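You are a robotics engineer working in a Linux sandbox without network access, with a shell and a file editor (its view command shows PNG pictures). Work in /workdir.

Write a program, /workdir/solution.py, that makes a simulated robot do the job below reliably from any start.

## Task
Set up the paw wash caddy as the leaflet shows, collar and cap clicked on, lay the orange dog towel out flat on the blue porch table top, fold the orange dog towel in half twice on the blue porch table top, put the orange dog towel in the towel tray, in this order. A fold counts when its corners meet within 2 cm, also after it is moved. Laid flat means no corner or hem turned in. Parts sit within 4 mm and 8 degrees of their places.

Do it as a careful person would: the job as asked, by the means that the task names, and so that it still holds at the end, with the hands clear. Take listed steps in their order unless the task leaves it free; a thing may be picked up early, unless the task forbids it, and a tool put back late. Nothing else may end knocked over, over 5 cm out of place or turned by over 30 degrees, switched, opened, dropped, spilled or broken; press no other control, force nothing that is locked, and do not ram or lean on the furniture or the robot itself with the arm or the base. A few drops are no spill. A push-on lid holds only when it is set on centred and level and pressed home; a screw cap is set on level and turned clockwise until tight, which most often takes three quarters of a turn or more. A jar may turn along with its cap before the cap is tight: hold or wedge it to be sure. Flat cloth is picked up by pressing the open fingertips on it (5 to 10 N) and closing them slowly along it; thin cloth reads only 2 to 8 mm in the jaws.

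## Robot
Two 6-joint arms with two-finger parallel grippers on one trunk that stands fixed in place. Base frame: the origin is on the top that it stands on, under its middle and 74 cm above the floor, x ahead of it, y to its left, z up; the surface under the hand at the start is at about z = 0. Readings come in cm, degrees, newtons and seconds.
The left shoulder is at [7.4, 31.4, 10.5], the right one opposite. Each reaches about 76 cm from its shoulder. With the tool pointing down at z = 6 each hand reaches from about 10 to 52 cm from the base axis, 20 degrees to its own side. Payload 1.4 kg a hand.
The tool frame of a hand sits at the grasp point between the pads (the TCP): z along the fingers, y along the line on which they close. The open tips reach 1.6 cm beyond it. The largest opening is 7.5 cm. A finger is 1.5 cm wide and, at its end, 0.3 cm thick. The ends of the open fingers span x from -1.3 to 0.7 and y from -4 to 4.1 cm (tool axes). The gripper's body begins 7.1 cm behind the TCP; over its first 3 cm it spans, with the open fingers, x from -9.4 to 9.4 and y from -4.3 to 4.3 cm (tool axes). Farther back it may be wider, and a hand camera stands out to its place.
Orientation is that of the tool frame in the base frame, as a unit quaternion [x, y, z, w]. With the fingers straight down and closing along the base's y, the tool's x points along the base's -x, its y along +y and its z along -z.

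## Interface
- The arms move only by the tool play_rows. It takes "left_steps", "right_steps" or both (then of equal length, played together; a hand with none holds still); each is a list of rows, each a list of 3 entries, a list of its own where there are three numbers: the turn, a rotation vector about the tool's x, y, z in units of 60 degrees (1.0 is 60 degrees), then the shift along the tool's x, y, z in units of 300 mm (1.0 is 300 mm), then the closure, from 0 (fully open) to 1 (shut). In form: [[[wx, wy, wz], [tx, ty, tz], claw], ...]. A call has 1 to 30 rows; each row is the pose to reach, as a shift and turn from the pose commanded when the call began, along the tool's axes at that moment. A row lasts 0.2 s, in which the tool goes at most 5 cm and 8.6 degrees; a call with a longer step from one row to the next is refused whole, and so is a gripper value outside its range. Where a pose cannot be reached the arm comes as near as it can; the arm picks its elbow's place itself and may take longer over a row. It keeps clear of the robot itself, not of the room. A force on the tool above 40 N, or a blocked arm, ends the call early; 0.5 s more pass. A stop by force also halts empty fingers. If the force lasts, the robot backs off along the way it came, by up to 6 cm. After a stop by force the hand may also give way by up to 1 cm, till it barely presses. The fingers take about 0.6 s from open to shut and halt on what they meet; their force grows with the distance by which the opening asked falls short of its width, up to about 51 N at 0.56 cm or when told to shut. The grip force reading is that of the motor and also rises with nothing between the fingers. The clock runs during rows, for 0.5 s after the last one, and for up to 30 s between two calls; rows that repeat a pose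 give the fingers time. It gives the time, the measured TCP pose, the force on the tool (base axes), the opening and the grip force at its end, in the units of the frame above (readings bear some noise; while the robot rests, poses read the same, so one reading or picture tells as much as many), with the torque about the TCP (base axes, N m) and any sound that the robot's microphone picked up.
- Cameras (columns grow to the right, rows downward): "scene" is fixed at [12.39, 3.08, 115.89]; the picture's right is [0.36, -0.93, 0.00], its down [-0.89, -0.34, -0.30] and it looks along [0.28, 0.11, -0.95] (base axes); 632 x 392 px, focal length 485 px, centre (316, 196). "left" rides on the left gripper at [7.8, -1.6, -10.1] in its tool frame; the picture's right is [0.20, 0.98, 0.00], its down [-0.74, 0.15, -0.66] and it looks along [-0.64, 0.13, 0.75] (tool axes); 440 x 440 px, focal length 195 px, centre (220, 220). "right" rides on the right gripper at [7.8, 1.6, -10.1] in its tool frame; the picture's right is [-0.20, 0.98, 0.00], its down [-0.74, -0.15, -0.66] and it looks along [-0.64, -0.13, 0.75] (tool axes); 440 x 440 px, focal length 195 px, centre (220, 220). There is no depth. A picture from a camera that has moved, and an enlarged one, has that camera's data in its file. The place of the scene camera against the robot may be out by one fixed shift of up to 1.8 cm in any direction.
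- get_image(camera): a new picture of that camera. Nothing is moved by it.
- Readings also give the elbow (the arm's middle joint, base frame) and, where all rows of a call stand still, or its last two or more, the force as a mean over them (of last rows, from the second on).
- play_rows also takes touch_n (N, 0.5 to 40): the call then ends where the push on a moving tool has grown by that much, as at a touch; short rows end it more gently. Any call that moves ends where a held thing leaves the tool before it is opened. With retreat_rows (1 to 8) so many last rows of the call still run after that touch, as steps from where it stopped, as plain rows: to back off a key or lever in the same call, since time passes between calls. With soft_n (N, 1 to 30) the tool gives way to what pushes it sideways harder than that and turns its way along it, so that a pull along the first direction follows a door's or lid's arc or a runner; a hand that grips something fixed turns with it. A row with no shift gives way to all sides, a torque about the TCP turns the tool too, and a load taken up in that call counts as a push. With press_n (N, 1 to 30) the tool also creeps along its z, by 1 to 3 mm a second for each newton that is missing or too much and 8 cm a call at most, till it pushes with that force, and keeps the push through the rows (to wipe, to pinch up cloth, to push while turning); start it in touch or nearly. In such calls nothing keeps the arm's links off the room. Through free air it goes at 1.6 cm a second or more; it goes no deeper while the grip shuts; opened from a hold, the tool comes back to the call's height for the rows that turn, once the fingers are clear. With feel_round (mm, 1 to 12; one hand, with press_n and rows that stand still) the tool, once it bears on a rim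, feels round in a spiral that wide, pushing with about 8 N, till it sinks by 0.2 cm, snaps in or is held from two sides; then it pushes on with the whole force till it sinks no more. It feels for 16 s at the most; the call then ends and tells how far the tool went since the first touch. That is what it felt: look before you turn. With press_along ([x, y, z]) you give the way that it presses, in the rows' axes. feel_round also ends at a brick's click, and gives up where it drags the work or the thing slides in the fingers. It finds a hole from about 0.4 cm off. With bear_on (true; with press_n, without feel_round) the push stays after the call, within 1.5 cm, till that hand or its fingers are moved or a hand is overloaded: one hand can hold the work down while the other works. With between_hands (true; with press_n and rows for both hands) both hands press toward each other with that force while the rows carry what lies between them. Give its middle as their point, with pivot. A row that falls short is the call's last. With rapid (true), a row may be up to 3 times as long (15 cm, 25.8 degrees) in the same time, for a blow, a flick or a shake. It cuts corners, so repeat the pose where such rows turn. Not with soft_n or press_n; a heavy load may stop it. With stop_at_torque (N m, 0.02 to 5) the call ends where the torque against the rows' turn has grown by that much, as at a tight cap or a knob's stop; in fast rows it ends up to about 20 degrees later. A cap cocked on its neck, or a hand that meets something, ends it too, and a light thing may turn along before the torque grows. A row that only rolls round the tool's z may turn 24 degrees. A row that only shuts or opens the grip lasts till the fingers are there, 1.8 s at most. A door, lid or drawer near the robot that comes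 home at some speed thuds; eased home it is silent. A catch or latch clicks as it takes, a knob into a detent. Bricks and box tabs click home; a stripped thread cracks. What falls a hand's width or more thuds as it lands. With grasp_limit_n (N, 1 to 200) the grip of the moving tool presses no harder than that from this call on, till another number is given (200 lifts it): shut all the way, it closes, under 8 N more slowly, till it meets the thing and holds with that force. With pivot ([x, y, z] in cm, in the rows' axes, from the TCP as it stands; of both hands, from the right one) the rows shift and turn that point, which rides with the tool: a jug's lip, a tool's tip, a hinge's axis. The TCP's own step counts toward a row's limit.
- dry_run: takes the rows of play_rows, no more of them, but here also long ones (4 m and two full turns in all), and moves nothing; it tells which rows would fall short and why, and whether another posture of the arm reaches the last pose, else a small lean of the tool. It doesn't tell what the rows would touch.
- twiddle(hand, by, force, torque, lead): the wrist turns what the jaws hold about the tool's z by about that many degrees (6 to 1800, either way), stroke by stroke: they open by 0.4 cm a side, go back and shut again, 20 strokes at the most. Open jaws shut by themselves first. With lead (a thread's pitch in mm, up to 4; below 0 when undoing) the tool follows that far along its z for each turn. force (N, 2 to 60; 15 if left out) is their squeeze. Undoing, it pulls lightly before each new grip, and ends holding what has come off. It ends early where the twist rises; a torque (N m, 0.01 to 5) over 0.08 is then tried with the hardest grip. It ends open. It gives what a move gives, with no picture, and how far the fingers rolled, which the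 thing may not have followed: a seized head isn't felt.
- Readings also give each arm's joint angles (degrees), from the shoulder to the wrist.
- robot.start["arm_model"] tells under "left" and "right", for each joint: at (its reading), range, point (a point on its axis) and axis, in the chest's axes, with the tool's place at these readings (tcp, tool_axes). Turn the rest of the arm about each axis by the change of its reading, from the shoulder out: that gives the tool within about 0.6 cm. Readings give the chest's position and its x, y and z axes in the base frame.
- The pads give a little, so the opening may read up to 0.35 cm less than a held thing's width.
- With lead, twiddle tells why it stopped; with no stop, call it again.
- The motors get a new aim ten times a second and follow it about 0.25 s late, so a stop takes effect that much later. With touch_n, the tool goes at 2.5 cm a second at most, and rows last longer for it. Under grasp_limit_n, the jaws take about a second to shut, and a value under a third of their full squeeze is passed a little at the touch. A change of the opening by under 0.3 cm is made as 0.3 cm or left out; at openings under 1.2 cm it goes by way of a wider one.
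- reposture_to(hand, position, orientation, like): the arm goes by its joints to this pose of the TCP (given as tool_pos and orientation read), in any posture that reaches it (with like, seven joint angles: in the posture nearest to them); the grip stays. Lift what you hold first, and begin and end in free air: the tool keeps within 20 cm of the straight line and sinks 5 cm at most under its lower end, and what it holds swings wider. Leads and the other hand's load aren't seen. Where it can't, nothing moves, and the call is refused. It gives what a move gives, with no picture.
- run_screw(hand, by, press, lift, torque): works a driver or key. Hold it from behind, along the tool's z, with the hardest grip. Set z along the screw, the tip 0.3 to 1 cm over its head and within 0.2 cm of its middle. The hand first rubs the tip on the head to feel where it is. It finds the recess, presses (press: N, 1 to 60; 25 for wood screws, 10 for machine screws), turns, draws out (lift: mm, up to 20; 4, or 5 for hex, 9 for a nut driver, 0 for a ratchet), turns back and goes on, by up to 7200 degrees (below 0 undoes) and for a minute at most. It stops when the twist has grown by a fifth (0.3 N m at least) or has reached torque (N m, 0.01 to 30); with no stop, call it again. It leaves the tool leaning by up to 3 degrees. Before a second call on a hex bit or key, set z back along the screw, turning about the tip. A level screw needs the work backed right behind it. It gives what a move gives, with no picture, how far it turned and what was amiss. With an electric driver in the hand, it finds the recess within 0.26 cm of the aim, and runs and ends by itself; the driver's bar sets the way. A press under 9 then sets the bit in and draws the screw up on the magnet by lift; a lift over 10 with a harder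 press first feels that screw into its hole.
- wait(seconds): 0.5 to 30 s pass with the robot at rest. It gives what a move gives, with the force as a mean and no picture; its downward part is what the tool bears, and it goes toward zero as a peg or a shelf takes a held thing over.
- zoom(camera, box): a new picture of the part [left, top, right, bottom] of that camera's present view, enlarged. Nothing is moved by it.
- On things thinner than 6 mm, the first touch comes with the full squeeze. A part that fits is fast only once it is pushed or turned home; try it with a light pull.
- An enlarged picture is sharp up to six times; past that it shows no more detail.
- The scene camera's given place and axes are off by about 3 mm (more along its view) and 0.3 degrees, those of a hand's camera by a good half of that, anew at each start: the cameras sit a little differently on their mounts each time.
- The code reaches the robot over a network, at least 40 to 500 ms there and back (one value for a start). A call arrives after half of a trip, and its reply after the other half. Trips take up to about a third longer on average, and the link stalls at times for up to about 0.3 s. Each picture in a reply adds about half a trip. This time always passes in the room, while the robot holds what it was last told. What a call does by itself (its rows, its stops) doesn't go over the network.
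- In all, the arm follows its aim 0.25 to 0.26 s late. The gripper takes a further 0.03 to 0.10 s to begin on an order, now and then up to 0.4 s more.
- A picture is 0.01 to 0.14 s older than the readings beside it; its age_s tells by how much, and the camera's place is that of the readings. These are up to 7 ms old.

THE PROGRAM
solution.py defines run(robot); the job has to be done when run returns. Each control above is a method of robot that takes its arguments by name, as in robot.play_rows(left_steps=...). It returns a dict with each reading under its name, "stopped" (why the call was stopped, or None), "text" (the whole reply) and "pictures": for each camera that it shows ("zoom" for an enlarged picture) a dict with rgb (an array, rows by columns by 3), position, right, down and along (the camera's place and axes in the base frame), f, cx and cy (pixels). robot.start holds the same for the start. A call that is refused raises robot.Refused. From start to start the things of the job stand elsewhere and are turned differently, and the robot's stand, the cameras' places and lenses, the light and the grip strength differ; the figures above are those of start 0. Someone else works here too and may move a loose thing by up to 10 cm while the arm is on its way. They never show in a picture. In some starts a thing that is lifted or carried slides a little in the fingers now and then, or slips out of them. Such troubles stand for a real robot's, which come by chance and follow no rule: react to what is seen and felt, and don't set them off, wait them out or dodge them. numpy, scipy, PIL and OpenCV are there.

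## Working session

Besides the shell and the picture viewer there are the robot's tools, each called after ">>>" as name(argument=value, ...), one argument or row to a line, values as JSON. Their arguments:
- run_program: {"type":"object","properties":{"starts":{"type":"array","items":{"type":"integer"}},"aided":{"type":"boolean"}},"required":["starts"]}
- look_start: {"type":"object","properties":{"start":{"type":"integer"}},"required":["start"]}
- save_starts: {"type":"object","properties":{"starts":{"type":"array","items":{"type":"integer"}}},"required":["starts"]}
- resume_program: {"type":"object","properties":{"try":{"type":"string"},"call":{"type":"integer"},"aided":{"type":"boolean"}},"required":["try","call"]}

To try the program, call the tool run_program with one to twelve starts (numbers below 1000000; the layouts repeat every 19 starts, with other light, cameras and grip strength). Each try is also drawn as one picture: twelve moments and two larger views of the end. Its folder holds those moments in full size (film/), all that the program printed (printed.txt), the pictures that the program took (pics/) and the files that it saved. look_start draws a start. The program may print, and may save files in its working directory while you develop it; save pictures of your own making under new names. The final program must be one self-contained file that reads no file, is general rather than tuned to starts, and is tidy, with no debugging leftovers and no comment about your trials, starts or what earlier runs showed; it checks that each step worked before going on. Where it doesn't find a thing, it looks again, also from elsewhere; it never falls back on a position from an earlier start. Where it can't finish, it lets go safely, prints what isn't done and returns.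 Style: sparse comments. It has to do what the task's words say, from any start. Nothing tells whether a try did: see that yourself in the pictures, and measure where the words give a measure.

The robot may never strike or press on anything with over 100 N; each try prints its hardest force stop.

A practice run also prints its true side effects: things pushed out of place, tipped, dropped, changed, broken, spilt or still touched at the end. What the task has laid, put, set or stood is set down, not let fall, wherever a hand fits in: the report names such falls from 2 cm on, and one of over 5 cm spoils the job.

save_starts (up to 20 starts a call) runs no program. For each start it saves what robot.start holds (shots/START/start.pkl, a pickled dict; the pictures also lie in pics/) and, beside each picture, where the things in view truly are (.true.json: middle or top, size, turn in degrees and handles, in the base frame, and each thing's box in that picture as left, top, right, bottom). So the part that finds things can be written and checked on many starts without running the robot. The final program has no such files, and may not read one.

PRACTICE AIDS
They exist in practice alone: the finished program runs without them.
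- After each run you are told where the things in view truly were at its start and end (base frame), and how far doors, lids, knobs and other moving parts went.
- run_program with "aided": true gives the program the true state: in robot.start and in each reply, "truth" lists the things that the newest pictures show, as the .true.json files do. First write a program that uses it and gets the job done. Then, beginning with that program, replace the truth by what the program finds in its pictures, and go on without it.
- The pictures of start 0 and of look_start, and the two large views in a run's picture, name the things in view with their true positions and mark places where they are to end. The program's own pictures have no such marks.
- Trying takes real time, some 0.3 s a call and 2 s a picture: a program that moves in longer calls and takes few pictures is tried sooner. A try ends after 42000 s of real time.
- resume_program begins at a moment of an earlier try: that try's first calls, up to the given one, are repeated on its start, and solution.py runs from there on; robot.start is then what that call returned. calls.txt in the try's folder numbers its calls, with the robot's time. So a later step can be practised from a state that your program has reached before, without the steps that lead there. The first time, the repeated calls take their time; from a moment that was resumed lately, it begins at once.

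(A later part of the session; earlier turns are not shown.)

View /workdir/v/a.png

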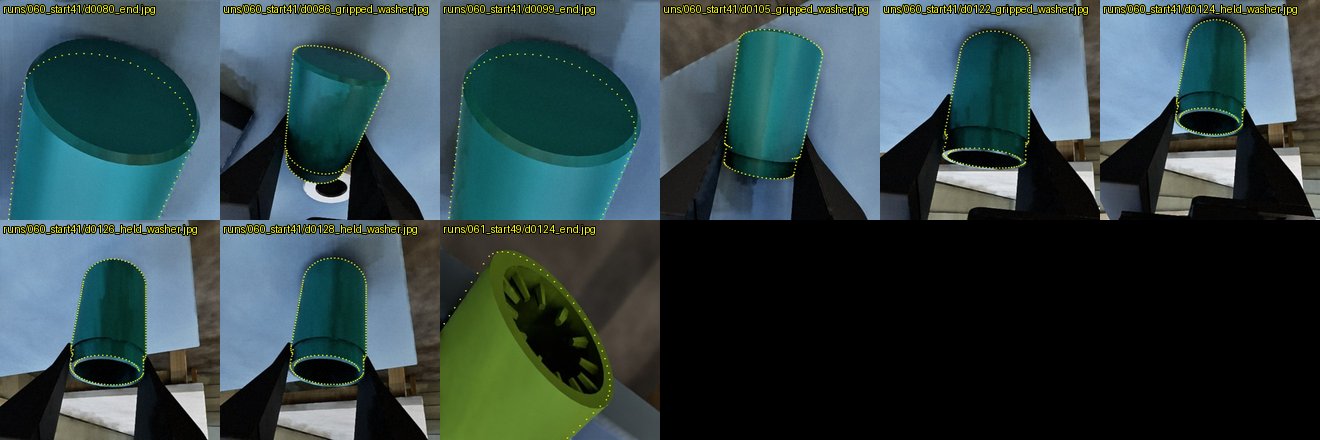

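```bash
cd /workdir && wc -l src/* && cat src/a_geom.py src/b_arm.py
```

```text
   141 src/a_geom.py
   264 src/b_arm.py
    59 src/c_edges.py
   167 src/d_caddy.py
   154 src/dbg.py
   132 src/e_parts.py
   162 src/f_find.py
   148 src/g_towel.py
   252 src/m_job.py
   511 src/n_fit.py
   202 src/p_cloth.py
   170 src/q_spread.py
   249 src/r_fold.py
    17 src/s_run.py
  2628 total
"""Sets up the paw wash caddy, then spreads and folds the dog towel and puts it in its tray."""
import copy
import itertools

import cv2
import numpy as np
from scipy import ndimage
from scipy.optimize import least_squares
from scipy.spatial.transform import Rotation

UP = np.array([0.0, 0.0, 1.0])


class Failed(Exception):
    pass


def vec(*v):
    return np.array(v, float)


def unit(v):
    return v / (np.linalg.norm(v, axis=-1, keepdims=True) + 1e-12)


def turn(w):
    """Rotation matrix of a rotation vector (radians)."""
    return cv2.Rodrigues(np.asarray(w, float))[0]


def about(axis, deg):
    return turn(unit(axis) * np.radians(deg))


def turn_of(R):
    return Rotation.from_matrix(R).as_rotvec()


def frame(p, R):
    T = np.eye(4)
    T[:3, :3], T[:3, 3] = R, p
    return T


def upright(p):
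    return frame(p, np.eye(3))


def twist(x):
    return frame(x[:3], turn(x[3:6]))


def inv(T):
    return frame(-T[:3, :3].T @ T[:3, 3], T[:3, :3].T)


def apply(T, X):
    return np.asarray(X, float) @ T[:3, :3].T + T[:3, 3]


def shifted(T, d):
    return frame(T[:3, 3] + d, T[:3, :3])


def blend(A, B, t):
    R = turn(t * turn_of(B[:3, :3] @ A[:3, :3].T)) @ A[:3, :3]
    return frame(A[:3, 3] + t * (B[:3, 3] - A[:3, 3]), R)


def gap(A, B):
    """Distance (cm) and angle (degrees) between two poses."""
    return np.linalg.norm(A[:3, 3] - B[:3, 3]), np.degrees(np.linalg.norm(turn_of(A[:3, :3].T @ B[:3, :3])))


def heading(v):
    return np.degrees(np.arctan2(v[1], v[0]))


def toward(deg):
    return vec(np.cos(np.radians(deg)), np.sin(np.radians(deg)), 0)


def wrap(deg, period=360):
    return (deg + period / 2) % period - period / 2


def hand_pose(p, yaw, pitch, roll=0.0):
    """Fingers down, leaning by pitch toward the heading yaw, then rolled about themselves."""
    y, t, r = np.radians([yaw, pitch, roll])
    return frame(p, turn([0, 0, y]) @ turn([0, -t, 0]) @ np.diag([-1.0, 1, -1]) @ turn([0, 0, r]))


def tip_pose(p, R):
    """The hand's pose, turned by R, that has its fingertips over p and their lowest corners at its height."""
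    return frame(p - R @ vec(-0.3, 0, 1.6) + 0.8 * abs(R[2, 0]) * UP, R)


class View:
    """A picture with its camera; T maps camera axes (right, down, along) to the room."""

    def __init__(self, rgb, T, f, c):
        self.rgb, self.T, self.f, self.c = rgb, T, f, np.asarray(c, float)

    @classmethod
    def of(cls, pic):
        R = Rotation.from_matrix(np.array([pic['right'], pic['down'], pic['along']], float).T).as_matrix()
        return cls(np.asarray(pic['rgb']), frame(pic['position'], R), pic['f'], (pic['cx'] - 0.5, pic['cy'] - 0.5))

    def at(self, T):
        return View(self.rgb, T, self.f, self.c)

    @property
    def eye(self):
        return self.T[:3, 3]

    def project(self, X):
        d = (np.asarray(X, float) - self.eye) @ self.T[:3, :3]
        return self.c + self.f * d[..., :2] / np.maximum(d[..., 2:], 0.1)

    def ray(self, uv):
        d = (np.asarray(uv, float) - self.c) / self.f
        return np.concatenate([d, np.ones_like(d[..., :1])], -1) @ self.T[:3, :3].T

    def on_plane(self, uv, z):
        d = self.ray(uv)
        return self.eye + d * ((z - self.eye[2]) / np.minimum(d[..., 2:], -1e-3))

    def inside(self, uv, margin=1.0):
        h, w = self.rgb.shape[:2]
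        return ((uv[..., 0] > margin) & (uv[..., 0] < w - 1 - margin)
                & (uv[..., 1] > margin) & (uv[..., 1] < h - 1 - margin))


def sample(img, uv):
    """Bilinear look-up of img at an array of (column, row) points."""
    flat = np.asarray(uv, np.float32).reshape(-1, 2)
    n = len(flat)
    grid = np.zeros((n // 1000 + 1, 1000, 2), np.float32)
    grid.reshape(-1, 2)[:n] = np.clip(flat, -1e4, 1e4)
    out = cv2.remap(img, grid, None, cv2.INTER_LINEAR, borderMode=cv2.BORDER_REPLICATE)
    return out.reshape((-1,) + img.shape[2:])[:n].reshape(np.shape(uv)[:-1] + img.shape[2:])
JOINTS = [0, 1, 3, 4, 5, 6]
DRAG = vec(0.18, 1.0, 0.7, 0.7, 0.5, 0.45)
STIFFNESS = np.radians([80, 80, 80, 10, 10, 10])
RUN_UP = vec(0.5, 0.9, 0.9, 1.0, 0.9, 1.0)
OPEN = 7.5
DEG6 = vec(1, 1, 1, *np.radians([1, 1, 1]))


class Arm:
    """Kinematics and state of one arm. `errors` holds base shift, joint offsets and camera shift."""

    def __init__(self, side, start):
        self.side = side
        self.out = 1 if side == 'left' else -1
        m = start['arm_model'][side]
        chest = np.array(start['chest position'], float)
        self.zero = np.array(m['at'], float)[JOINTS]
        self.range = np.array(m['range'], float)[JOINTS]
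        self.points = np.array(m['point'], float)[JOINTS] + chest
        self.axes = unit(np.array(m['axis'], float)[JOINTS])
        self.tool = frame(m['tcp'] + chest, Rotation.from_matrix(np.array(m['tool_axes']).T).as_matrix())
        self.base = self.points[0] * [1, 1, 0]
        self.errors = np.zeros(18)
        self.claw = 0.0
        self.lag = np.array([-DRAG, DRAG])
        self.update(start)
        self.aim = self.q.copy()
        self.synced = False
        self.mount = inv(self.read) @ View.of(start['pictures'][side]).T

    def update(self, reply):
        s = self.side
        self.read = frame(reply[s + '_tool_pos'], Rotation.from_quat(reply[s + '_orientation']).as_matrix())
        rounded = np.array(reply[s + '_joint angles'], float)[JOINTS]
        exact = self.solve(self.read, rounded)
        self.q = rounded if exact is None else (rounded + exact) / 2
        self.force = np.array(reply[s + '_contact_force'], float)
        self.opening = reply[s + '_opening']

    def chain(self, q):
        R, t, points, axes = np.eye(3), np.zeros(3), [], []
        for point, axis, a in zip(self.points, self.axes, np.radians(q - self.zero)):
            points.append(R @ point + t)
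            axes.append(R @ axis)
            Q = turn(axis * a)
            R, t = R @ Q, R @ (point - Q @ point) + t
        return frame(t, R) @ self.tool, np.array(points), np.array(axes)

    def solve(self, T, q):
        q = np.array(q, float)
        for _ in range(20):
            now, points, axes = self.chain(q)
            e = np.r_[T[:3, 3] - now[:3, 3], 20 * turn_of(T[:3, :3] @ now[:3, :3].T)]
            if np.abs(e).max() < 2e-3:
                return q
            J = np.vstack([np.cross(axes, now[:3, 3] - points).T, 20 * axes.T])
            step = np.linalg.solve(J.T @ J + 0.05 * np.eye(6), J.T @ e)
            q += np.degrees(step * min(1, 0.5 / np.abs(step).max()))
        return None

    def stand(self, errors):
        return frame(self.base, np.eye(3)) @ twist(errors[:6] * DEG6) @ frame(-self.base, np.eye(3))

    def pose(self, q=None, errors=None):
        """Where the tool truly is at these readings."""
        errors = self.errors if errors is None else errors
        return self.stand(errors) @ self.chain((self.q if q is None else q) + errors[6:12])[0]

    def lens(self, errors=None):
        return self.mount @ twist((self.errors if errors is None else errors)[12:] * DEG6)

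    def camera(self, q=None, errors=None):
        return self.pose(q, errors) @ self.lens(errors)

    def ik(self, T, near=None, margin=3.5):
        """Readings at which the tool truly has this pose, or None."""
        if near is None:
            bearing = heading(T[:3, 3] - self.base)
            near = vec(self.axes[0, 2] * bearing, 30, 85, 45, 90, 0)
            for roll in (0, 70, -70):
                q = self.ik(T, near + [0, 0, 0, 0, 0, roll], margin)
                if q is not None:
                    return q
            return None
        q = self.solve(inv(self.stand(self.errors)) @ T, near + self.errors[6:12])
        if q is None:
            return None
        q -= self.errors[6:12]
        return q if (q > self.range[:, 0] + margin).all() and (q < self.range[:, 1] - margin).all() else None

    def trail(self, way):
        """How far each joint stays behind its aim when it moves this way (1 or -1)."""
        return np.where(way > 0, self.lag[1], self.lag[0])

    def learn(self, way):
        """Takes the present lag as that of the joints that have just come this way (0: unknown)."""
        lag = np.clip(self.aim - self.q, -2.5 * DRAG - 0.3, 2.5 * DRAG + 0.3)
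        change = np.where(way == 0, 0, lag - self.trail(way))
        self.lag = self.lag + change * np.where([way < 0, way > 0], 1.0, 0.5)
        middle = self.lag.mean(0)
        half = np.clip((self.lag[1] - self.lag[0]) / 2, 0.6 * DRAG, 1.6 * DRAG)
        middle = np.where(way == 0, middle, lag - way * half)
        self.lag = np.array([middle - half, middle + half])

    def jacobian(self, q, point):
        """Shift (cm) and turn (degrees) of a point of the room that rides with the tool, per degree."""
        _, points, axes = self.chain(q + self.errors[6:12])
        stand = self.stand(self.errors)
        axes = axes @ stand[:3, :3].T
        return np.vstack([np.radians(1) * np.cross(axes, point - apply(stand, points)).T, axes.T])

    def strain(self, q, point, force):
        """How far the aim has to lie beyond q for the tool to exert this force at that point."""
        return self.jacobian(q, point)[:3].T @ force / np.radians(100) / STIFFNESS

    def bearing(self, p):
        return heading(p - self.base)

    def links(self, q=None):
        """Balls (centres, radii) that wrap the arm up to the wrist."""
        P = apply(self.stand(self.errors), self.chain((self.q if q is None else q) + self.errors[6:12])[1])
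        P[0, 2] = 0
        balls = [(a + t * (b - a), r) for a, b, r in zip(P[:-1], P[1:], (5, 5, 6, 4.5, 4.5))
                 for t in np.linspace(0, 1, int(np.linalg.norm(b - a) / 3) + 2)]
        return np.array([c for c, _ in balls]), np.array([r for _, r in balls], float)


def hand_shape(opening):
    """Balls (centres in tool axes, radii) that wrap the fingers and the gripper's body."""
    balls = []
    for z in np.arange(1.2, -6.1, -0.8):
        thick = np.interp(-z, [-1.6, 5.5], [0.2, 1.15])
        heel = np.interp(-z, [-1.6, 2.5, 4, 5.2], [-1.1, -5, -6.5, -9.4])
        for x in np.linspace(0.5 - thick, heel + thick, int((0.5 - heel) / 1.2) + 2):
            balls += [(x, s * (opening / 2 + thick), z, thick + 0.15) for s in (1, -1)]
    balls += [(x, y, -7.4, 1.4) for x in np.linspace(-8.2, -0.6, 5) for y in np.linspace(-4, 4, 5)]
    balls += [(-4.4, 0, z, 3.3) for z in (-10, -13, -16)]
    balls = np.array(balls)
    return balls[:, :3], balls[:, 3]


def hand_balls(arm, opening):
    centres, radii = hand_shape(opening)
    eye = arm.mount[:3, 3] - 1.1 * arm.mount[:3, 2]
    rod = [eye + t * (vec(-2, 0, -12) - eye) for t in (0, 0.25, 0.45, 0.65, 0.85)]
    return np.vstack([centres, rod]), np.r_[radii, 1.9, 1, 1, 1, 1]


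class Body:
    """Both arms, moved through rows that are worked out in joint angles."""

    def __init__(self, robot):
        self.robot = robot
        self.left, self.right = Arm('left', robot.start), Arm('right', robot.start)
        self.arms = (self.left, self.right)
        self.heard = ''

    def call(self, name, **args):
        try:
            reply = getattr(self.robot, name)(**args)
        except self.robot.Refused as why:
            raise Failed(f'{name} was refused: {why}')
        for arm in self.arms:
            if arm.side + '_tool_pos' in reply:
                arm.update(reply)
        self.heard += str(reply.get('heard', ''))
        dbg_call(self, name, args, reply)  #DBG
        return reply

    def sync(self, arm):
        """After a stop the commanded pose is unknown: command one outright."""
        aim = np.clip(arm.aim, arm.range[:, 0] + 2, arm.range[:, 1] - 2)
        T = arm.chain(aim)[0]
        try:
            self.call('reposture_to', hand=arm.side, position=T[:3, 3].tolist(),
                      orientation=Rotation.from_matrix(T[:3, :3]).as_quat().tolist(),
                      like=np.insert(arm.q, 2, 0).tolist())
        except Failed as why:
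            dbg('no sync', why)  #DBG
            return
        arm.aim, arm.synced = aim, True

    def play(self, paths, claws=None, **options):
        """paths: {arm: joint angles, one set a row}. Returns the last reply; ends at a stop."""
        n = max(len(p) for p in paths.values())
        claws = {arm: np.atleast_1d((claws or {}).get(arm, arm.claw)) for arm in paths}
        for first in range(0, n, 30):
            args = dict(options)
            for arm, path in paths.items():
                part, shut = ([rows[min(k, len(rows) - 1)] for k in range(first, min(n, first + 30))]
                              for rows in (path, claws[arm]))
                back = inv(arm.chain(arm.aim)[0])
                steps = [back @ arm.chain(q)[0] for q in part]
                args[arm.side + '_steps'] = [[(np.degrees(turn_of(D[:3, :3])) / 60).tolist(),
                                              (D[:3, 3] / 30).tolist(), float(c)] for D, c in zip(steps, shut)]
                arm.aim, arm.claw = np.array(part[-1]), shut[-1]
            reply = self.call('play_rows', **args)
            short = any('out of reach' in key for key in reply)
            if reply['stopped'] or short or 'press_n' in options:
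                for arm in paths:
                    arm.aim, arm.synced = arm.q.copy(), False
                reply['stopped'] = reply['stopped'] or (short and 'out of reach') or None
                break
        return reply

    @staticmethod
    def split(arm, stops, speed):
        """Rows through these joint angles, at most `speed` cm each."""
        rows, last = [], arm.aim
        for q in stops:
            far, angle = gap(arm.chain(last)[0], arm.chain(q)[0])
            swing = np.abs(q - last).max()
            n = int(max(far / speed, angle / min(6.0, 3 * speed), swing / min(5.0, 3 * speed))) + 1
            rows += [last + (q - last) * k / n for k in range(1, n + 1)]
            last = q
        return rows

    @staticmethod
    def line(arm, poses, step=2.0, begin=None):
        """Joint angles along straight lines through true poses."""
        q = arm.q if begin is None else begin
        last, out = arm.pose(q), []
        for T in poses:
            far, angle = gap(last, T)
            n = int(max(far / step, angle / 6)) + 1
            for k in range(1, n + 1):
                q = arm.ik(blend(last, T, k / n), q, margin=2.5 if k == n else 0.5)
                if q is None:
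                    raise Failed(f'the {arm.side} hand cannot reach {np.round(T[:3, 3])}')
                out.append(q)
            last = T
        return out

    @staticmethod
    def lead(arm, path):
        """Adds to a path what each joint needs to overcome its friction."""
        out, last, ahead = [], arm.q, np.clip(arm.aim - arm.q, *arm.lag)
        for q in path:
            ahead = np.clip(ahead + 12 * DRAG * (q - last), *arm.lag)
            out.append(np.clip(q + ahead, arm.range[:, 0] + 1.2, arm.range[:, 1] - 1.2))
            last = q
        return out

    def follow(self, arm, path, speed=3.0, claw=None, **options):
        rows = self.split(arm, self.lead(arm, path), speed)
        return self.play({arm: rows}, None if claw is None else {arm: claw}, **options)

    def move(self, arm, *poses, speed=3.0, claw=None, **options):
        return self.follow(arm, self.line(arm, poses, 0.8 * speed), speed, claw, **options)

    def arrive(self, arm, T, away):
        """Backs off toward `away` and comes to T in one run of every joint, so that their lag repeats."""
        back, goal = self.line(arm, [shifted(T, away), T], 99)[-2:]
        way = np.where(goal >= back, 1, -1)
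        back = goal - way * np.maximum(np.abs(goal - back), RUN_UP)
        aims = [back + arm.trail(np.where(way * (back - arm.q) < 0, -way, way)), back + arm.trail(way), goal + arm.trail(way)]
        rows = self.split(arm, aims[:1], 1.5) + aims[:1] + [aims[1] + t * (aims[2] - aims[1]) for t in (0.25, 0.5, 0.75, 1, 1, 1)]
        reply = self.play({arm: rows})
        if not reply['stopped']:
            arm.learn(way)
        return reply

    def grip(self, arm, width, rows=3, **options):
        return self.play({arm: [arm.aim] * rows}, {arm: float(np.clip(1 - width / OPEN, 0, 1))}, **options)
```

```bash
cd /workdir && cat src/m_job.py src/n_fit.py
```

```text
class Worker(Body):
    """Looking and getting about among the things on the table."""

    def __init__(self, robot):
        super().__init__(robot)
        self.cameras = {name: View.of(pic) for name, pic in robot.start['pictures'].items()}
        self.survey = Survey(self, self.cameras['scene'].T)
        self.posts = {'unknown': PARTS_BLANKET, 'towel': (42, -10, 24, 7.5), 'mast': (0, 0, 6, 150)}
        self.tables = {}
        self.load = {arm: NOTHING for arm in self.arms}
        self.filled = []
        self.marks = {'caddy': Caddy(self.filled), 'tray': Tray()}
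        self.index = {}

    def place(self, name):
        return flat_pose(self.survey.places[self.index[name]])

    @property
    def caddy(self):
        return self.place('caddy')

    def look(self, arm=None, at=None, pad=0.0):
        """A picture of a hand's camera or the scene camera, enlarged on the points `at` if given."""
        name = 'scene' if arm is None else arm.side
        T = self.survey.scene() if arm is None else arm.camera()
        whole = self.cameras[name].at(T)
        if at is not None:
            at = np.atleast_2d(at)
            uv = whole.project(at)
            size = np.array(whole.rgb.shape[1::-1])
            rim = 3 + pad * whole.f / np.linalg.norm(at - whole.eye, axis=1).min()
            lo, hi = np.clip(uv.min(0) - rim, 0, size), np.clip(uv.max(0) + rim, 0, size)
            half = size * np.clip(((hi - lo) / size).max(), 1 / 6, 1) / 2
            if half[0] < 0.45 * size[0]:
                mid = np.clip((lo + hi) / 2, half, size - half)
                box = np.rint(np.r_[mid - half, mid + half]).astype(int).tolist()
                return View.of(self.call('zoom', camera=name, box=box)['pictures']['zoom']).at(T)
        return View.of(self.call('get_image', camera=name)['pictures'][name]).at(T)

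    def hand(self, arm, q=None, opening=None, loaded=True):
        centres, radii = hand_balls(arm, arm.opening if opening is None else opening)
        if loaded:
            centres, radii = join((centres, radii), self.load[arm])
        return apply(arm.pose(q), centres), radii

    def robot_balls(self):
        return join(*[part for arm in self.arms for part in (self.hand(arm), arm.links())])

    def blockers(self):
        return self.robot_balls()

    def evidence(self, arm=None, at=None, pad=0.0):
        name = 'scene' if arm is None else arm.side
        balls = join(*[b for a in self.arms for b in (self.hand(a, loaded=a is not arm), a.links())])
        if name not in self.tables:
            self.tables[name] = table_tone(self.look(arm), balls)
        return Evidence(self.look(arm, at, pad), self.tables[name], balls)

    def clear(self, arm, path, opening=None, ignore=()):
        """The least distance of the hand and its load from the things about and from its own shoulder."""
        centres, radii = join(hand_balls(arm, arm.opening if opening is None else opening), self.load[arm])
        posts = np.vstack([post for name, post in self.posts.items() if name not in ignore]
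                          + [(*arm.base[:2], 0, 15)])
        least = 20.0
        for q in path:
            posts[-1, 2] = np.interp(q[2], [124, 131], [6.5, 9])
            c = apply(arm.pose(q), centres)
            near = posts[np.hypot(*(posts[:, :2] - c[:, :2].mean(0)).T) < posts[:, 2] + 22]
            if len(near):
                out = np.hypot(c[:, None, 0] - near[:, 0], c[:, None, 1] - near[:, 1]) - near[:, 2]
                up = c[:, None, 2] - near[:, 3]
                d = np.hypot(np.maximum(out, 0), np.maximum(up, 0)) + np.minimum(np.maximum(out, up), 0)
                least = min(least, (d.min(1) - radii).min())
        return least

    def ground_room(self, arm, q):
        centres, radii = self.hand(arm, q, loaded=False)
        return (centres[:, 2] - radii).min()

    def upward(self, arm, q, height):
        """Joint angles over the same spot at this height, leaning out as far as that needs."""
        T = arm.pose(q)
        axis = np.cross(toward(arm.bearing(T[:3, 3])), UP)
        for lean in range(0, 70, 4):
            high = arm.ik(frame([T[0, 3], T[1, 3], max(height, T[2, 3])], turn(axis * np.radians(lean)) @ T[:3, :3]), q)
            if high is not None:
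                return high
        return q

    def travel(self, arm, goal, claw=None, speed=4.0, ignore=()):
        """Goes to these joint angles, over the things on the table."""
        if not arm.synced:
            self.sync(arm)
        need = min(2.0, self.clear(arm, [arm.q], None, ignore) - 0.2, self.clear(arm, [goal], None, ignore) - 0.2)
        floor = min(3.0, *[self.hand(arm, q)[0][:, 2].min() - 0.3 for q in (arm.q, goal)])
        best = (-99, None)
        for height in (None, 12, 15, 18, 21, 24, 28):
            stops = [goal] if height is None else [self.upward(arm, arm.q, height), self.upward(arm, goal, height), goal]
            path = self.split(arm, stops, 2.5)
            low = min(self.hand(arm, q)[0][:, 2].min() for q in path)
            room = min(self.clear(arm, path, None, ignore), need + low - floor)
            best = max(best, (room, stops), key=lambda b: b[0])
            if room >= need:
                break
        dbg('travel', arm.side, arm.pose(goal)[:3, 3], 'height', height, 'room', round(best[0], 1), round(need, 1))  #DBG
        stops = best[1]
        stops[-1] = self.lead(arm, stops)[-1]
        rows = self.split(arm, stops, speed)
        reply = self.play({arm: rows}, None if claw is None else {arm: claw})
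        if reply['stopped']:
            reached = np.argmin(np.abs(rows - arm.q).max(1))
            self.play({arm: self.split(arm, rows[:max(1, reached - 1)][::-1][:8], speed)})
            raise Failed(f"the {arm.side} hand was stopped on its way: {reply['stopped']}")

    def park(self, arms, region):
        """Folds the arms back to where they hide the least of these points from the scene camera."""
        view = self.cameras['scene'].at(self.survey.scene())
        for arm in arms:
            options = []
            for swing in (0, 25, 50, 75, 100):
                for radius in (17, 24):
                    q = arm.ik(hand_pose(arm.base + radius * toward(arm.out * swing) + 22 * UP, arm.out * swing, 32))
                    if q is not None:
                        hides = hidden(view, region, join(self.hand(arm, q), arm.links(q))).mean()
                        options.append((hides + 1e-4 * np.abs(q - arm.q).max(), q))
            self.travel(arm, min(options, key=lambda o: o[0])[1])

    def viewpoint(self, arm, spot, targets, yaw, pitch, roll=0, share=0.9):
        """Joint angles near the given hand pose from which the camera sees the targets past the fingers."""
        whole = self.cameras[arm.side]
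        tries = sorted((abs(a) + 1.5 * abs(b), a, b) for a in range(-60, 61, 10) for b in range(-24, 41, 8))
        for _, a, b in tries:
            T = hand_pose(spot, yaw + a, pitch + b, roll)
            view = whole.at(T @ arm.lens())
            seen = view.inside(view.project(targets), 25) & ((targets - view.eye) @ view.T[:3, 2] > 3)
            if seen.mean() < share:
                continue
            q = arm.ik(T, margin=5)
            if q is not None and self.clear(arm, [q]) > 2.5 and (seen & ~hidden(view, targets, self.hand(arm, q))).mean() >= share:
                return q
        return None

    def outline(self, name):
        half = self.marks[name].half
        return apply(self.place(name), sides(half, 0.5, CADDY_TOP)[0][::3])

    def sight_mark(self, name, arm, reach=0.0, turns=(0,)):
        """Fits a landmark in a new picture and adds it to the survey. Tells if it showed."""
        mark, C, here = self.marks[name], self.place(name), self.survey.places[self.index[name]]
        view = self.look(arm, self.outline(name), reach + 1)
        if reach:
            C = flat_pose(search_mark(view, mark, here, reach, here[2] + np.array(turns), mark.half[0] / 30)[0])
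        C, H, matched = fit_mark(view, mark, C, self.blockers())
        D = inv(self.place(name)) @ C  #DBG
        dbg('sight', name, arm and arm.side, D[:3, 3], np.degrees(turn_of(D[:3, :3])), round(matched, 2))  #DBG
        dbg_part('mark', view, [(mark, C)])  #DBG
        if matched < 0.6:
            return False
        self.survey.add(self.index[name], arm, None if arm is None else arm.q, view, C, H)
        self.survey.solve()
        return True

    def find_mark(self, name, arm, around):
        """Finds a landmark with the scene camera, moving this arm aside if need be."""
        for attempt in range(3):
            place, score = search_mark(self.look(), self.marks[name], around, 40, np.arange(-180, 180, 5), 0.5)
            dbg('find', name, place, round(score, 2))  #DBG
            self.index[name] = len(self.survey.places)
            self.survey.places.append(place)
            if score > 0.45 and self.sight_mark(name, None, 1.5, (-3, 0, 3)):
                return
            self.survey.places.pop()
            swing = arm.out * (100 - 40 * attempt)
            self.travel(arm, arm.ik(hand_pose(arm.base + 22 * toward(swing) + 22 * UP, swing, 32)))
        raise Failed(f'the {name} was not found')

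    def moved(self, name):
        """Tells if the scene camera shows a landmark in a new place, and notes that place."""
        old, mark = self.index[name], self.marks[name]
        here, view = self.survey.places[old], self.look(None, self.outline(name), 12)
        matched = fit_mark(view, mark, self.place(name), self.blockers())[2]
        dbg('moved?', name, round(matched, 2))  #DBG
        if matched > 0.55:
            return False
        if name == 'caddy' and len(self.filled) > 3:
            mark = Caddy(HOLES)
        place, score = search_mark(view, mark, here, 12, here[2] + np.arange(-36, 37, 4), mark.half[0] / 20)
        dbg('moved?', name, place - here, round(score, 2))  #DBG
        if score < 0.4 or np.abs((place - here) / [1.0, 1.0, 5]).max() < 1:
            return False
        self.index[name] = len(self.survey.places)
        self.survey.places.append(place)
        if self.sight_mark(name, None, 0.5):
            return True
        self.index[name] = old
        self.survey.places.pop()
        return False

    def calibrate(self, arm, name, spots, share=0.9, least=4):
        """Looks at a landmark from many postures. spots: bearing, radius, height, pitch and roll of the hand."""
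        sightings = self.survey.sightings
        for attempt in range(3):
            first = len(sightings)
            for bearing, radius, height, pitch, roll in spots:
                bearing += (0, 5, -5)[attempt]
                spot = arm.base + radius * toward(bearing) + height * UP
                targets = self.outline(name)
                yaw = bearing + 0.5 * wrap(heading(targets.mean(0) - spot + 12 * toward(bearing)) - bearing)
                q = self.viewpoint(arm, spot, targets, yaw, pitch, roll, share)
                if q is not None:
                    self.travel(arm, q)
                    known = sum(s[0] is arm for s in sightings)
                    self.sight_mark(name, arm, 7 if known < 2 else 3, np.arange(-8, 9, 2) if known < 3 else (0,))
            self.park([arm], self.outline(name))
            last = len(sightings)
            if self.moved(name):
                del sightings[first:last]
                self.survey.solve(3)
            elif sum(s[0] is arm for s in sightings) >= least:
                self.survey.solve(3)
                return
        raise Failed(f'the {arm.side} hand camera did not see the {name} often enough')

    def ready_left(self):
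        for arm in self.arms:
            arm.aim = self.upward(arm, arm.q, arm.read[2, 3] + 1.5)
            self.sync(arm)
        self.park(self.arms, PARTS_AREA)
        self.find_mark('caddy', self.left, (45, 20))
        self.calibrate(self.left, 'caddy', LEFT_SPOTS, least=6)

    def ready_right(self):
        self.park(self.arms, grid((22, 58), (-48, 20), 6, 2.0))
        self.find_mark('tray', self.right, (45, -25))
        self.fence_tray()
        self.calibrate(self.right, 'tray', RIGHT_SPOTS, 0.65)
        self.calibrate(self.right, 'caddy', FAR_SPOTS, 0.7)

    def fence_tray(self):
        ground = apply(self.place('tray'), grid((-12, 12), (-8, 8), 2))
        self.posts['tray'] = np.c_[ground[:, :2], [(2.3, CADDY_TOP)] * len(ground)]


PARTS_BLANKET = [(45, 15, 26, 10.5), (45, 50, 26, 10.5)]
PARTS_AREA = grid((22, 58), (0, 62), 6, 2.0)
LEFT_SPOTS = [(0, 36, 18, 22, 0), (8, 40, 20, 28, 25), (-10, 43, 16, 22, -30), (-35, 36, 16, 12, 0),
              (-45, 25, 16, 8, -35), (0, 21, 17, 10, 30), (5, 28, 24, 35, -20), (45, 24, 16, 8, 0),
              (35, 34, 17, 15, 35), (20, 42, 17, 22, -15), (-20, 42, 20, 30, 10)]
RIGHT_SPOTS = [(0, 22, 19, 12, -20), (0, 32, 22, 22, 15), (5, 42, 22, 30, -10), (-20, 42, 18, 25, 30),
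               (-35, 27, 17, 8, 0), (22, 46, 17, 28, -25), (35, 36, 16, 12, 0), (45, 25, 16, 8, 30),
               (20, 30, 27, 35, -30), (25, 38, 12, 10, 20)]
FAR_SPOTS = [(55, 48, 18, 30, 0), (45, 53, 16, 35, -25), (60, 38, 17, 15, 25)]
# For each part: what it goes on, the height of its foot there, and the height at which it enters.
SEATS = {'washer': (None, CADDY_FLOOR, CADDY_TOP), 'liner': ('washer', 0.3, 8.2), 'collar': ('washer', 6.85, 8.2),
         'soap': (None, CADDY_FLOOR, CADDY_TOP), 'brush': (None, CADDY_FLOOR, CADDY_TOP),
         'balm': (None, CADDY_FLOOR, CADDY_TOP), 'cap': ('balm', 5.8, 7.5)}
LIDS = ('collar', 'cap')
SQUEEZE = {'liner': 11, 'cap': 30}
# Parts go in aslant, from a little behind their seats, so that their lowest edge finds the way.
LEAN = {'collar': 8.0, 'cap': 5.0}
BEHIND = {'collar': 0.3, 'cap': 0.5}
SCAN_SPOTS = [(-35, 23, 19, 14), (0, 21, 19, 14), (40, 23, 19, 14), (25, 34, 19, 20), (-20, 34, 19, 20)]


class Fitter(Worker):
    """Puts the caddy's parts together with the left hand."""

    def __init__(self, robot):
        super().__init__(robot)
        self.places = {}
        self.held = None
        self.squash = 0.0
        self.done = []

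    def note(self, name, T):
        part = PARTS[name]
        self.places[name] = T
        self.posts[name] = (T[0, 3], T[1, 3], part.radius, T[2, 3] + part.height)
        if self.lies(name):
            self.posts[name] = [(*c[:2], part.radius, 2 * part.radius) for c in part.balls(T)[0]]

    def lies(self, name):
        return self.places[name][2, 2] < 0.5

    def forget(self, name):
        self.places.pop(name, None)
        self.posts.pop(name, None)

    def blockers(self):
        return join(self.robot_balls(), *[PARTS[name].balls(T) for name, T in self.places.items()])

    def loose(self):
        return [name for name in PARTS if name not in self.filled and not (self.held and self.held[0] == name)]

    def hold(self, name, grip):
        self.held = name and (name, grip)
        self.load[self.left] = PARTS[name].balls(grip) if name else NOTHING

    def mask(self, *but):
< truncated lines 300-485 >
...ec(0, 0.06, 0.08))][0]
        D = inv(T) @ now  #DBG
        dbg('held', name, D[:3, 3], tilt(D), np.array([f[1] for f in fits]), 'true', dbg_off(self, name, now))  #DBG
        dbg_part('held_' + name, e.view, [(part, now)])  #DBG
        self.hold(name, inv(arm.pose()) @ now)

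    def sight_end(self, name):
        """Looks at one end of a lying part; of the cups, only that tells which end is the open one."""
        arm, part, T = self.left, PARTS[name], self.places[name]
        options = []
        for end, swing, height in itertools.product((0, 1), (0, 30, -30, 55, -55), (10, 15, 20)):
            centre, out = self.ends(name, T)[end], (2 * end - 1) * T[:3, 2]
            q = arm.ik(hand_pose(centre + height * UP + 0.6 * (height - 13) * out, heading(-out) + swing, 25), margin=5)
            if q is not None and self.clear(arm, [q], OPEN) > 1.5:
                options.append((unit(arm.camera(q)[:3, 3] - centre) @ out - 0.01 * height, end, q))
        if not options:
            raise Failed(f'the {name} lies out of sight')
        _, end, q = max(options, key=lambda o: o[0])
        self.travel(arm, q, 0)
        if not self.sight_part(name, 1.5):
            raise Failed(f'the {name} was moved')
        T = self.places[name]
        view = self.look(arm, self.ends(name, T)[end], part.radius + 1)
        rim, within = (sample(tones(view.rgb)[..., 2], view.project(apply(T, ring(k * part.radius, end * part.height)[0])))
                       for k in (0.89, 0.5))
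        dbg('end', end, np.median(rim - within), np.std(within), np.std(rim)); dbg_part('end', view, [(part, T)])  #DBG
        if name in ('washer', 'liner') and (np.median(rim - within) > 0.15) != end:
            self.note(name, lying(self.ends(name, T).mean(0), heading(-T[:3, 2]), part))

    def pick_up(self, name):
        """Takes a lying part, if possible with the hand leaning so that it can stand the part up."""
        arm, part = self.left, PARTS[name]
        level = min(part.grip, part.height - 1.6)

        def grasp(back, pitch, above):
            T = self.places[name]
            tip = apply(T, level * UP) * [1, 1, 0] + (max(0.4, part.radius - 1.3) + above) * UP
            return tip_pose(tip, hand_pose(tip, heading(T[:3, 2]) + back, pitch)[:3, :3])

        self.sight_end(name)
        options = []
        for way in [(0, -30), (0, -34), (0, -26)] + list(itertools.product((0, 180), (0, 10, -10, 20))):
            path = [arm.ik(grasp(*way, above), margin=5) for above in (0, 3)]
            if all(q is not None for q in path):
                room = self.clear(arm, path, self.span(name), [name])
                options.append((min(room, 0.8) + (way[1] < -20) - 0.01 * len(options), way))
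        if not options or max(options)[0] < -0.5:
            raise Failed(f'the {name} lies out of reach')
        way = max(options)[1]
        dbg('lying plan', name, max(options))  #DBG
        self.travel(arm, self.upward(arm, arm.ik(grasp(*way, 3), margin=2), 2 * part.radius + 4.5), 1 - self.span(name) / OPEN)
        if not self.sight_part(name, 1.0):
            raise Failed(f'the {name} was moved')
        self.move(arm, grasp(*way, 3), grasp(*way, 1), speed=1.5)
        self.arrive(arm, grasp(*way, 0), UP)
        self.close_on(name, self.places[name], (0.06, 0.5, 0.5, 4, 0.7))

    def close_on(self, name, T, spread):
        """Grips a part whose pose is about T, and lifts it."""
        arm, part = self.left, PARTS[name]
        self.grip(arm, 0, 1, grasp_limit_n=SQUEEZE.get(name, 40))
        dbg('grip', arm.opening, part.width, _STATE['reply']['left_gripper_force'])  #DBG
        if abs(arm.opening - part.width) > 0.9:
            raise Failed(f'the fingers missed the {name}')
        view = self.look(arm, self.ends(name, T), part.radius + 1)
        T, matched, self.squash = fit_part(view, part, T, spread + (4 if name in SQUEEZE else 1,), self.mask(name))
        dbg('gripped', T[:3, 3] - self.places[name][:3, 3], tilt(T), round(matched, 2), round(self.squash, 1), dbg_off(self, name, T))  #DBG
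        dbg_part('gripped_' + name, view, [(part, T)])  #DBG
        self.hold(name, inv(arm.pose()) @ T)
        self.forget(name)
        self.move(arm, shifted(arm.pose(), 3 * UP), speed=1.5)
        self.sight_held()

    def take(self, name, wary):
        """Takes a part; one that lies is stood up first."""
        arm, part = self.left, PARTS[name]
        for attempt in range(3):
            if self.lies(name):
                self.pick_up(name)
                self.set_down()
        if self.lies(name):
            raise Failed(f'the {name} could not be stood up')
        pitch, yaw = self.plan(name)

        def grasp(above=0.0):
            return self.stance(self.places[name][:3, 3] * [1, 1, 0] + above * UP, yaw) @ self.grip_pose(name, pitch)

        above = min(5.0, part.height - part.grip + 3.2)
        self.travel(arm, arm.ik(grasp(above), margin=2), 1 - self.span(name) / OPEN)
        if not self.sight_part(name, 1.5) or wary and not self.undisturbed():
            raise Failed('a part was moved')
        self.move(arm, grasp(above), grasp(1.0), speed=1.5)
        for attempt in range(3):
            self.arrive(arm, grasp(), UP)
            if not self.sight_part(name) and wary:
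                raise Failed(f'the {name} was moved')
            off = apply(inv(grasp()), arm.pose()[:3, 3])
            dbg('at grasp', off, gap(arm.pose(), grasp())[1])  #DBG
            if abs(off[1]) < 0.2 and np.linalg.norm(off) < 0.35:
                break
        self.close_on(name, self.stance(self.places[name][:3, 3], yaw), (0.5, 0.5, 0.06, 0.7, 0.7))

    def aim_at(self, name):
        """One look at the held part and its seat. Gives the seat as the hand's camera has it."""
        arm, base = self.left, SEATS[name][0]
        foot, rim = self.seat(name)
        self.sight_held()
        if base is None:
            view = self.look(arm, self.outline('caddy'), 1)
            fits = [fit_mark(view, self.marks['caddy'], shifted(self.caddy, d), self.blockers(), (0.6, 0.6, 0.3, 0.5, 0.5, 1))
                    for d in [0] + [0.6 * toward(a) for a in (0, 90, 180, 270)]]
            C, _, matched = fits[np.argmax([f[2] for f in fits] + vec(0.08, 0, 0, 0, 0))]
            seen = apply(C, HOLES[name][:2] + (CADDY_TOP,))
            dbg_part('caddy', view, [(self.marks['caddy'], C)])  #DBG
        else:
            view = self.look(arm, self.ends(base, self.places[base]), PARTS[base].radius + 1)
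            B, matched, _ = fit_part(view, PARTS[base], self.places[base], (0.5, 0.5, 0.1, 0.3, 0.3, 0), self.mask(base))
            seen = apply(B, SEATS[name][2] * UP)
            dbg_part('base', view, [(PARTS[base], B)])  #DBG
        dbg('seat', seen - [foot[0], foot[1], rim], round(matched, 2))  #DBG
        if matched < 0.3:
            raise Failed(f'the place for the {name} is not where it was')
        return seen

    def put(self, name):
        arm, part = self.left, PARTS[name]
        foot, rim = self.seat(name)
        mouth, depth = vec(foot[0], foot[1], rim), rim - foot[2]
        ways = self.ways_in(name, inv(self.held[1]), 5) or self.ways_in(name, inv(self.held[1]), 3)
        if not ways:
            self.set_down()
            raise Failed(f'the place for the {name} is out of reach')
        yaw = ways[0][1]
        ahead = toward(yaw)
        lean = LEAN.get(name, -11.0)

        def tool(height, forward=0.0, lean=0.0):
            """The hand's pose for the part's foot at this height over the mouth, its foot swung ahead by lean."""
            return self.stance(mouth + height * UP + forward * ahead, yaw, lean) @ inv(self.held[1])

        def offset():
            off = (arm.pose() @ self.held[1])[:3, 3] - mouth
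            return vec(off @ ahead, off @ np.cross(UP, ahead), off[2])

        dip = part.radius * np.sin(np.radians(abs(lean)))
        start = 1.2 * (name == 'collar') + 0.7 + dip
        self.travel(arm, arm.ik(tool(start + 1.2, -0.15, lean), margin=2))
        mouth = self.aim_at(name)
        self.heard = ''
        for attempt, aside in enumerate((0, 0, 0.12, -0.12)):
            behind, beyond = -BEHIND.get(name, 0.15) - 0.12 * attempt, 0.15 * (attempt + (name != 'cap'))
            for _ in range(4):
                self.arrive(arm, tool(start, behind, lean), UP)
                mouth = self.aim_at(name) + aside * np.cross(UP, ahead)
                dbg('hover', offset(), tilt(arm.pose() @ self.held[1]))  #DBG
                if abs(offset()[0] - behind) < 0.15 and abs(offset()[1]) < 0.1:
                    break
            inside = min(1.5, depth - 0.2)
            for poses in ([tool(dip, behind, lean), tool(-dip - 0.2, beyond, lean)],
                          [tool(-inside, 0.7 * beyond, 0.3 * lean * (name not in LIDS))]):
                self.move(arm, *poses, speed=0.6)
                dbg('in', offset(), tilt(arm.pose() @ self.held[1]), arm.aim - arm.q)  #DBG
            self.sight_held()
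            dbg('entered?', offset(), tilt(arm.pose() @ self.held[1]))  #DBG
            if offset()[2] < -0.55 * inside:
                break
            self.move(arm, shifted(arm.pose(), (start + 0.5 - offset()[2]) * UP), speed=1.0)
        else:
            raise Failed(f'the {name} does not go in')
        low = -depth - 0.2 + 1.3 * (name == 'liner')
        self.move(arm, tool(max(low, -inside - 1)), tool(low), speed=0.8)
        self.sight_held()
        dbg('in', offset(), tilt(arm.pose() @ self.held[1]), 'want', low)  #DBG
        if offset()[2] > low + 1.3:
            raise Failed(f'the {name} does not go all the way in')
        if name in LIDS:
            self.press(mouth)
            dbg('in', offset(), tilt(arm.pose() @ self.held[1]), 'want', -depth)  #DBG
        self.filled.append(name)
        self.release(upright(foot))
        for attempt in range(3):
            view = self.look(arm, self.ends(name, self.places[name]), part.radius + 1)
            S, matched, _ = fit_part(view, part, self.places[name], (0.4, 0.4, 0.4, 2, 2, 0), self.mask(name))
            dbg('SEATED', name, S[:3, 3] - foot, tilt(S), round(matched, 2), self.heard, dbg_off(self, name, upright(foot)))  #DBG
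            dbg_part('seated_' + name, view, [(part, S)])  #DBG
            if matched > 0.25:
                return
            self.follow(arm, [self.upward(arm, arm.q, arm.pose()[2, 3] + 2)])
        self.filled.remove(name)
        raise Failed(f'the {name} is not seen in its place')

    def press(self, point):
        """Presses straight down at a point, ever harder, till something clicks."""
        arm = self.left
        T, rest, trim = arm.pose(), arm.aim.copy(), 0
        for force in range(4, 41, 4):
            now = arm.pose()
            off = np.r_[(T[:3, 3] - now[:3, 3]) * [1, 1, 0], np.degrees(turn_of(T[:3, :3] @ now[:3, :3].T))]
            trim = trim + 0.5 * np.linalg.solve(arm.jacobian(arm.q, now[:3, 3]), off)
            aim = rest + trim + arm.strain(arm.q, point, -force * UP)
            reply = self.play({arm: self.split(arm, [aim], 1.0)})
            dbg('press', force, arm.pose()[:3, 3] - T[:3, 3], gap(T, arm.pose())[1], arm.force, arm.aim - arm.q, self.heard)  #DBG
            if 'snap' in self.heard or 'click' in self.heard or reply['stopped']:
                break
        self.play({arm: self.split(arm, [arm.q.copy()], 1.5)})
        if 'snap' not in self.heard and 'click' not in self.heard:
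            raise Failed(f'the {self.held[0]} did not click on')

    def set_down(self):
        """Stands the held part on a free spot of the table; if the hand can't, it lays it across its reach."""
        arm, (name, grip) = self.left, self.held
        part, spots = PARTS[name], grid((26, 41), (14, 56), 3)
        posts = np.vstack([post for key, post in self.posts.items() if key != 'unknown'])
        room = (np.hypot(*(spots[:, None, :2] - posts[:, :2]).T).T - posts[:, 2]).min(1)
        options = []
        for k, swing in itertools.product(np.argsort(-room)[:12], range(-105, 106, 15)):
            yaw = arm.bearing(spots[k]) + swing
            for bonus, T in ((5, self.stance(spots[k], yaw)), (-0.1 * abs(abs(swing) - 95), lying(spots[k], yaw, part))):
                path = [arm.ik(shifted(T, z * UP) @ inv(grip), margin=5) for z in (0, 6)]
                if all(q is not None for q in path) and self.ground_room(arm, path[0]) > 0:
                    options.append((bonus + min(3, self.clear(arm, path, self.span(name), ['unknown'])) * 3 + 0.2 * min(room[k], 9)
                                    - 0.005 * abs(swing), T))
        if not options:
            raise Failed(f'there is no room to set the {name} down')
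        T = max(options, key=lambda o: o[0])[1]
        dbg('set down', T[:3, 3], T[:3, 2], max(o[0] for o in options))  #DBG
        self.travel(arm, arm.ik(shifted(T, 4 * UP) @ inv(grip)))
        for z in (1.5, -0.1):
            self.sight_held()
            self.move(arm, shifted(T, z * UP) @ inv(self.held[1]), speed=0.8)
        self.sight_held(); dbg('down', (arm.pose() @ self.held[1])[:3, 2:].T)  #DBG
        self.release(T)

    def release(self, T):
        """Lets go of the held part, whose pose is about T, and lifts the hand off it."""
        arm, (name, grip) = self.left, self.held
        part = PARTS[name]
        self.note(name, frame(np.r_[(arm.pose() @ grip)[:2, 3], T[2, 3]], T[:3, :3]))
        self.grip(arm, self.span(name), 3)
        self.hold(None, None)
        self.move(arm, shifted(arm.pose(), (3 + (part.radius if self.lies(name) else part.height - part.grip)) * UP), speed=1.5)

    def recover(self):
        """Lifts the hand clear and finds out anew where things are."""
        arm = self.left
        if not arm.synced:
            self.sync(arm)
        if not self.holds():
            self.hold(None, None)
            self.grip(arm, min(OPEN, max(arm.opening + 1.5, 4)))
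        self.follow(arm, [self.upward(arm, arm.q, h) for h in np.linspace(arm.pose()[2, 3], 19, 8)], 2.0)
        self.posts['unknown'] = PARTS_BLANKET
        self.park([arm], PARTS_AREA)
        if self.moved('caddy'):
            self.fence_caddy()
        if self.held:
            del self.posts['unknown']
        else:
            self.scan(True)

    def assemble(self):
        self.scan()
        for name in PARTS:
            for attempt in range(7):
                try:
                    if not self.held:
                        self.take(name, attempt == 0)
                    self.put(name)
                    break
                except Failed as why:
                    dbg('FAILED', name, why)  #DBG
                    dbg_img('failed', self.look(self.left).rgb)  #DBG
                    dbg_keep(self, 'failed')  #DBG
                    print(f'Fitting the {name} goes on after this:', why)
                    if name in self.filled:
                        break
                    if attempt == 6:
                        raise
                    self.recover()
```

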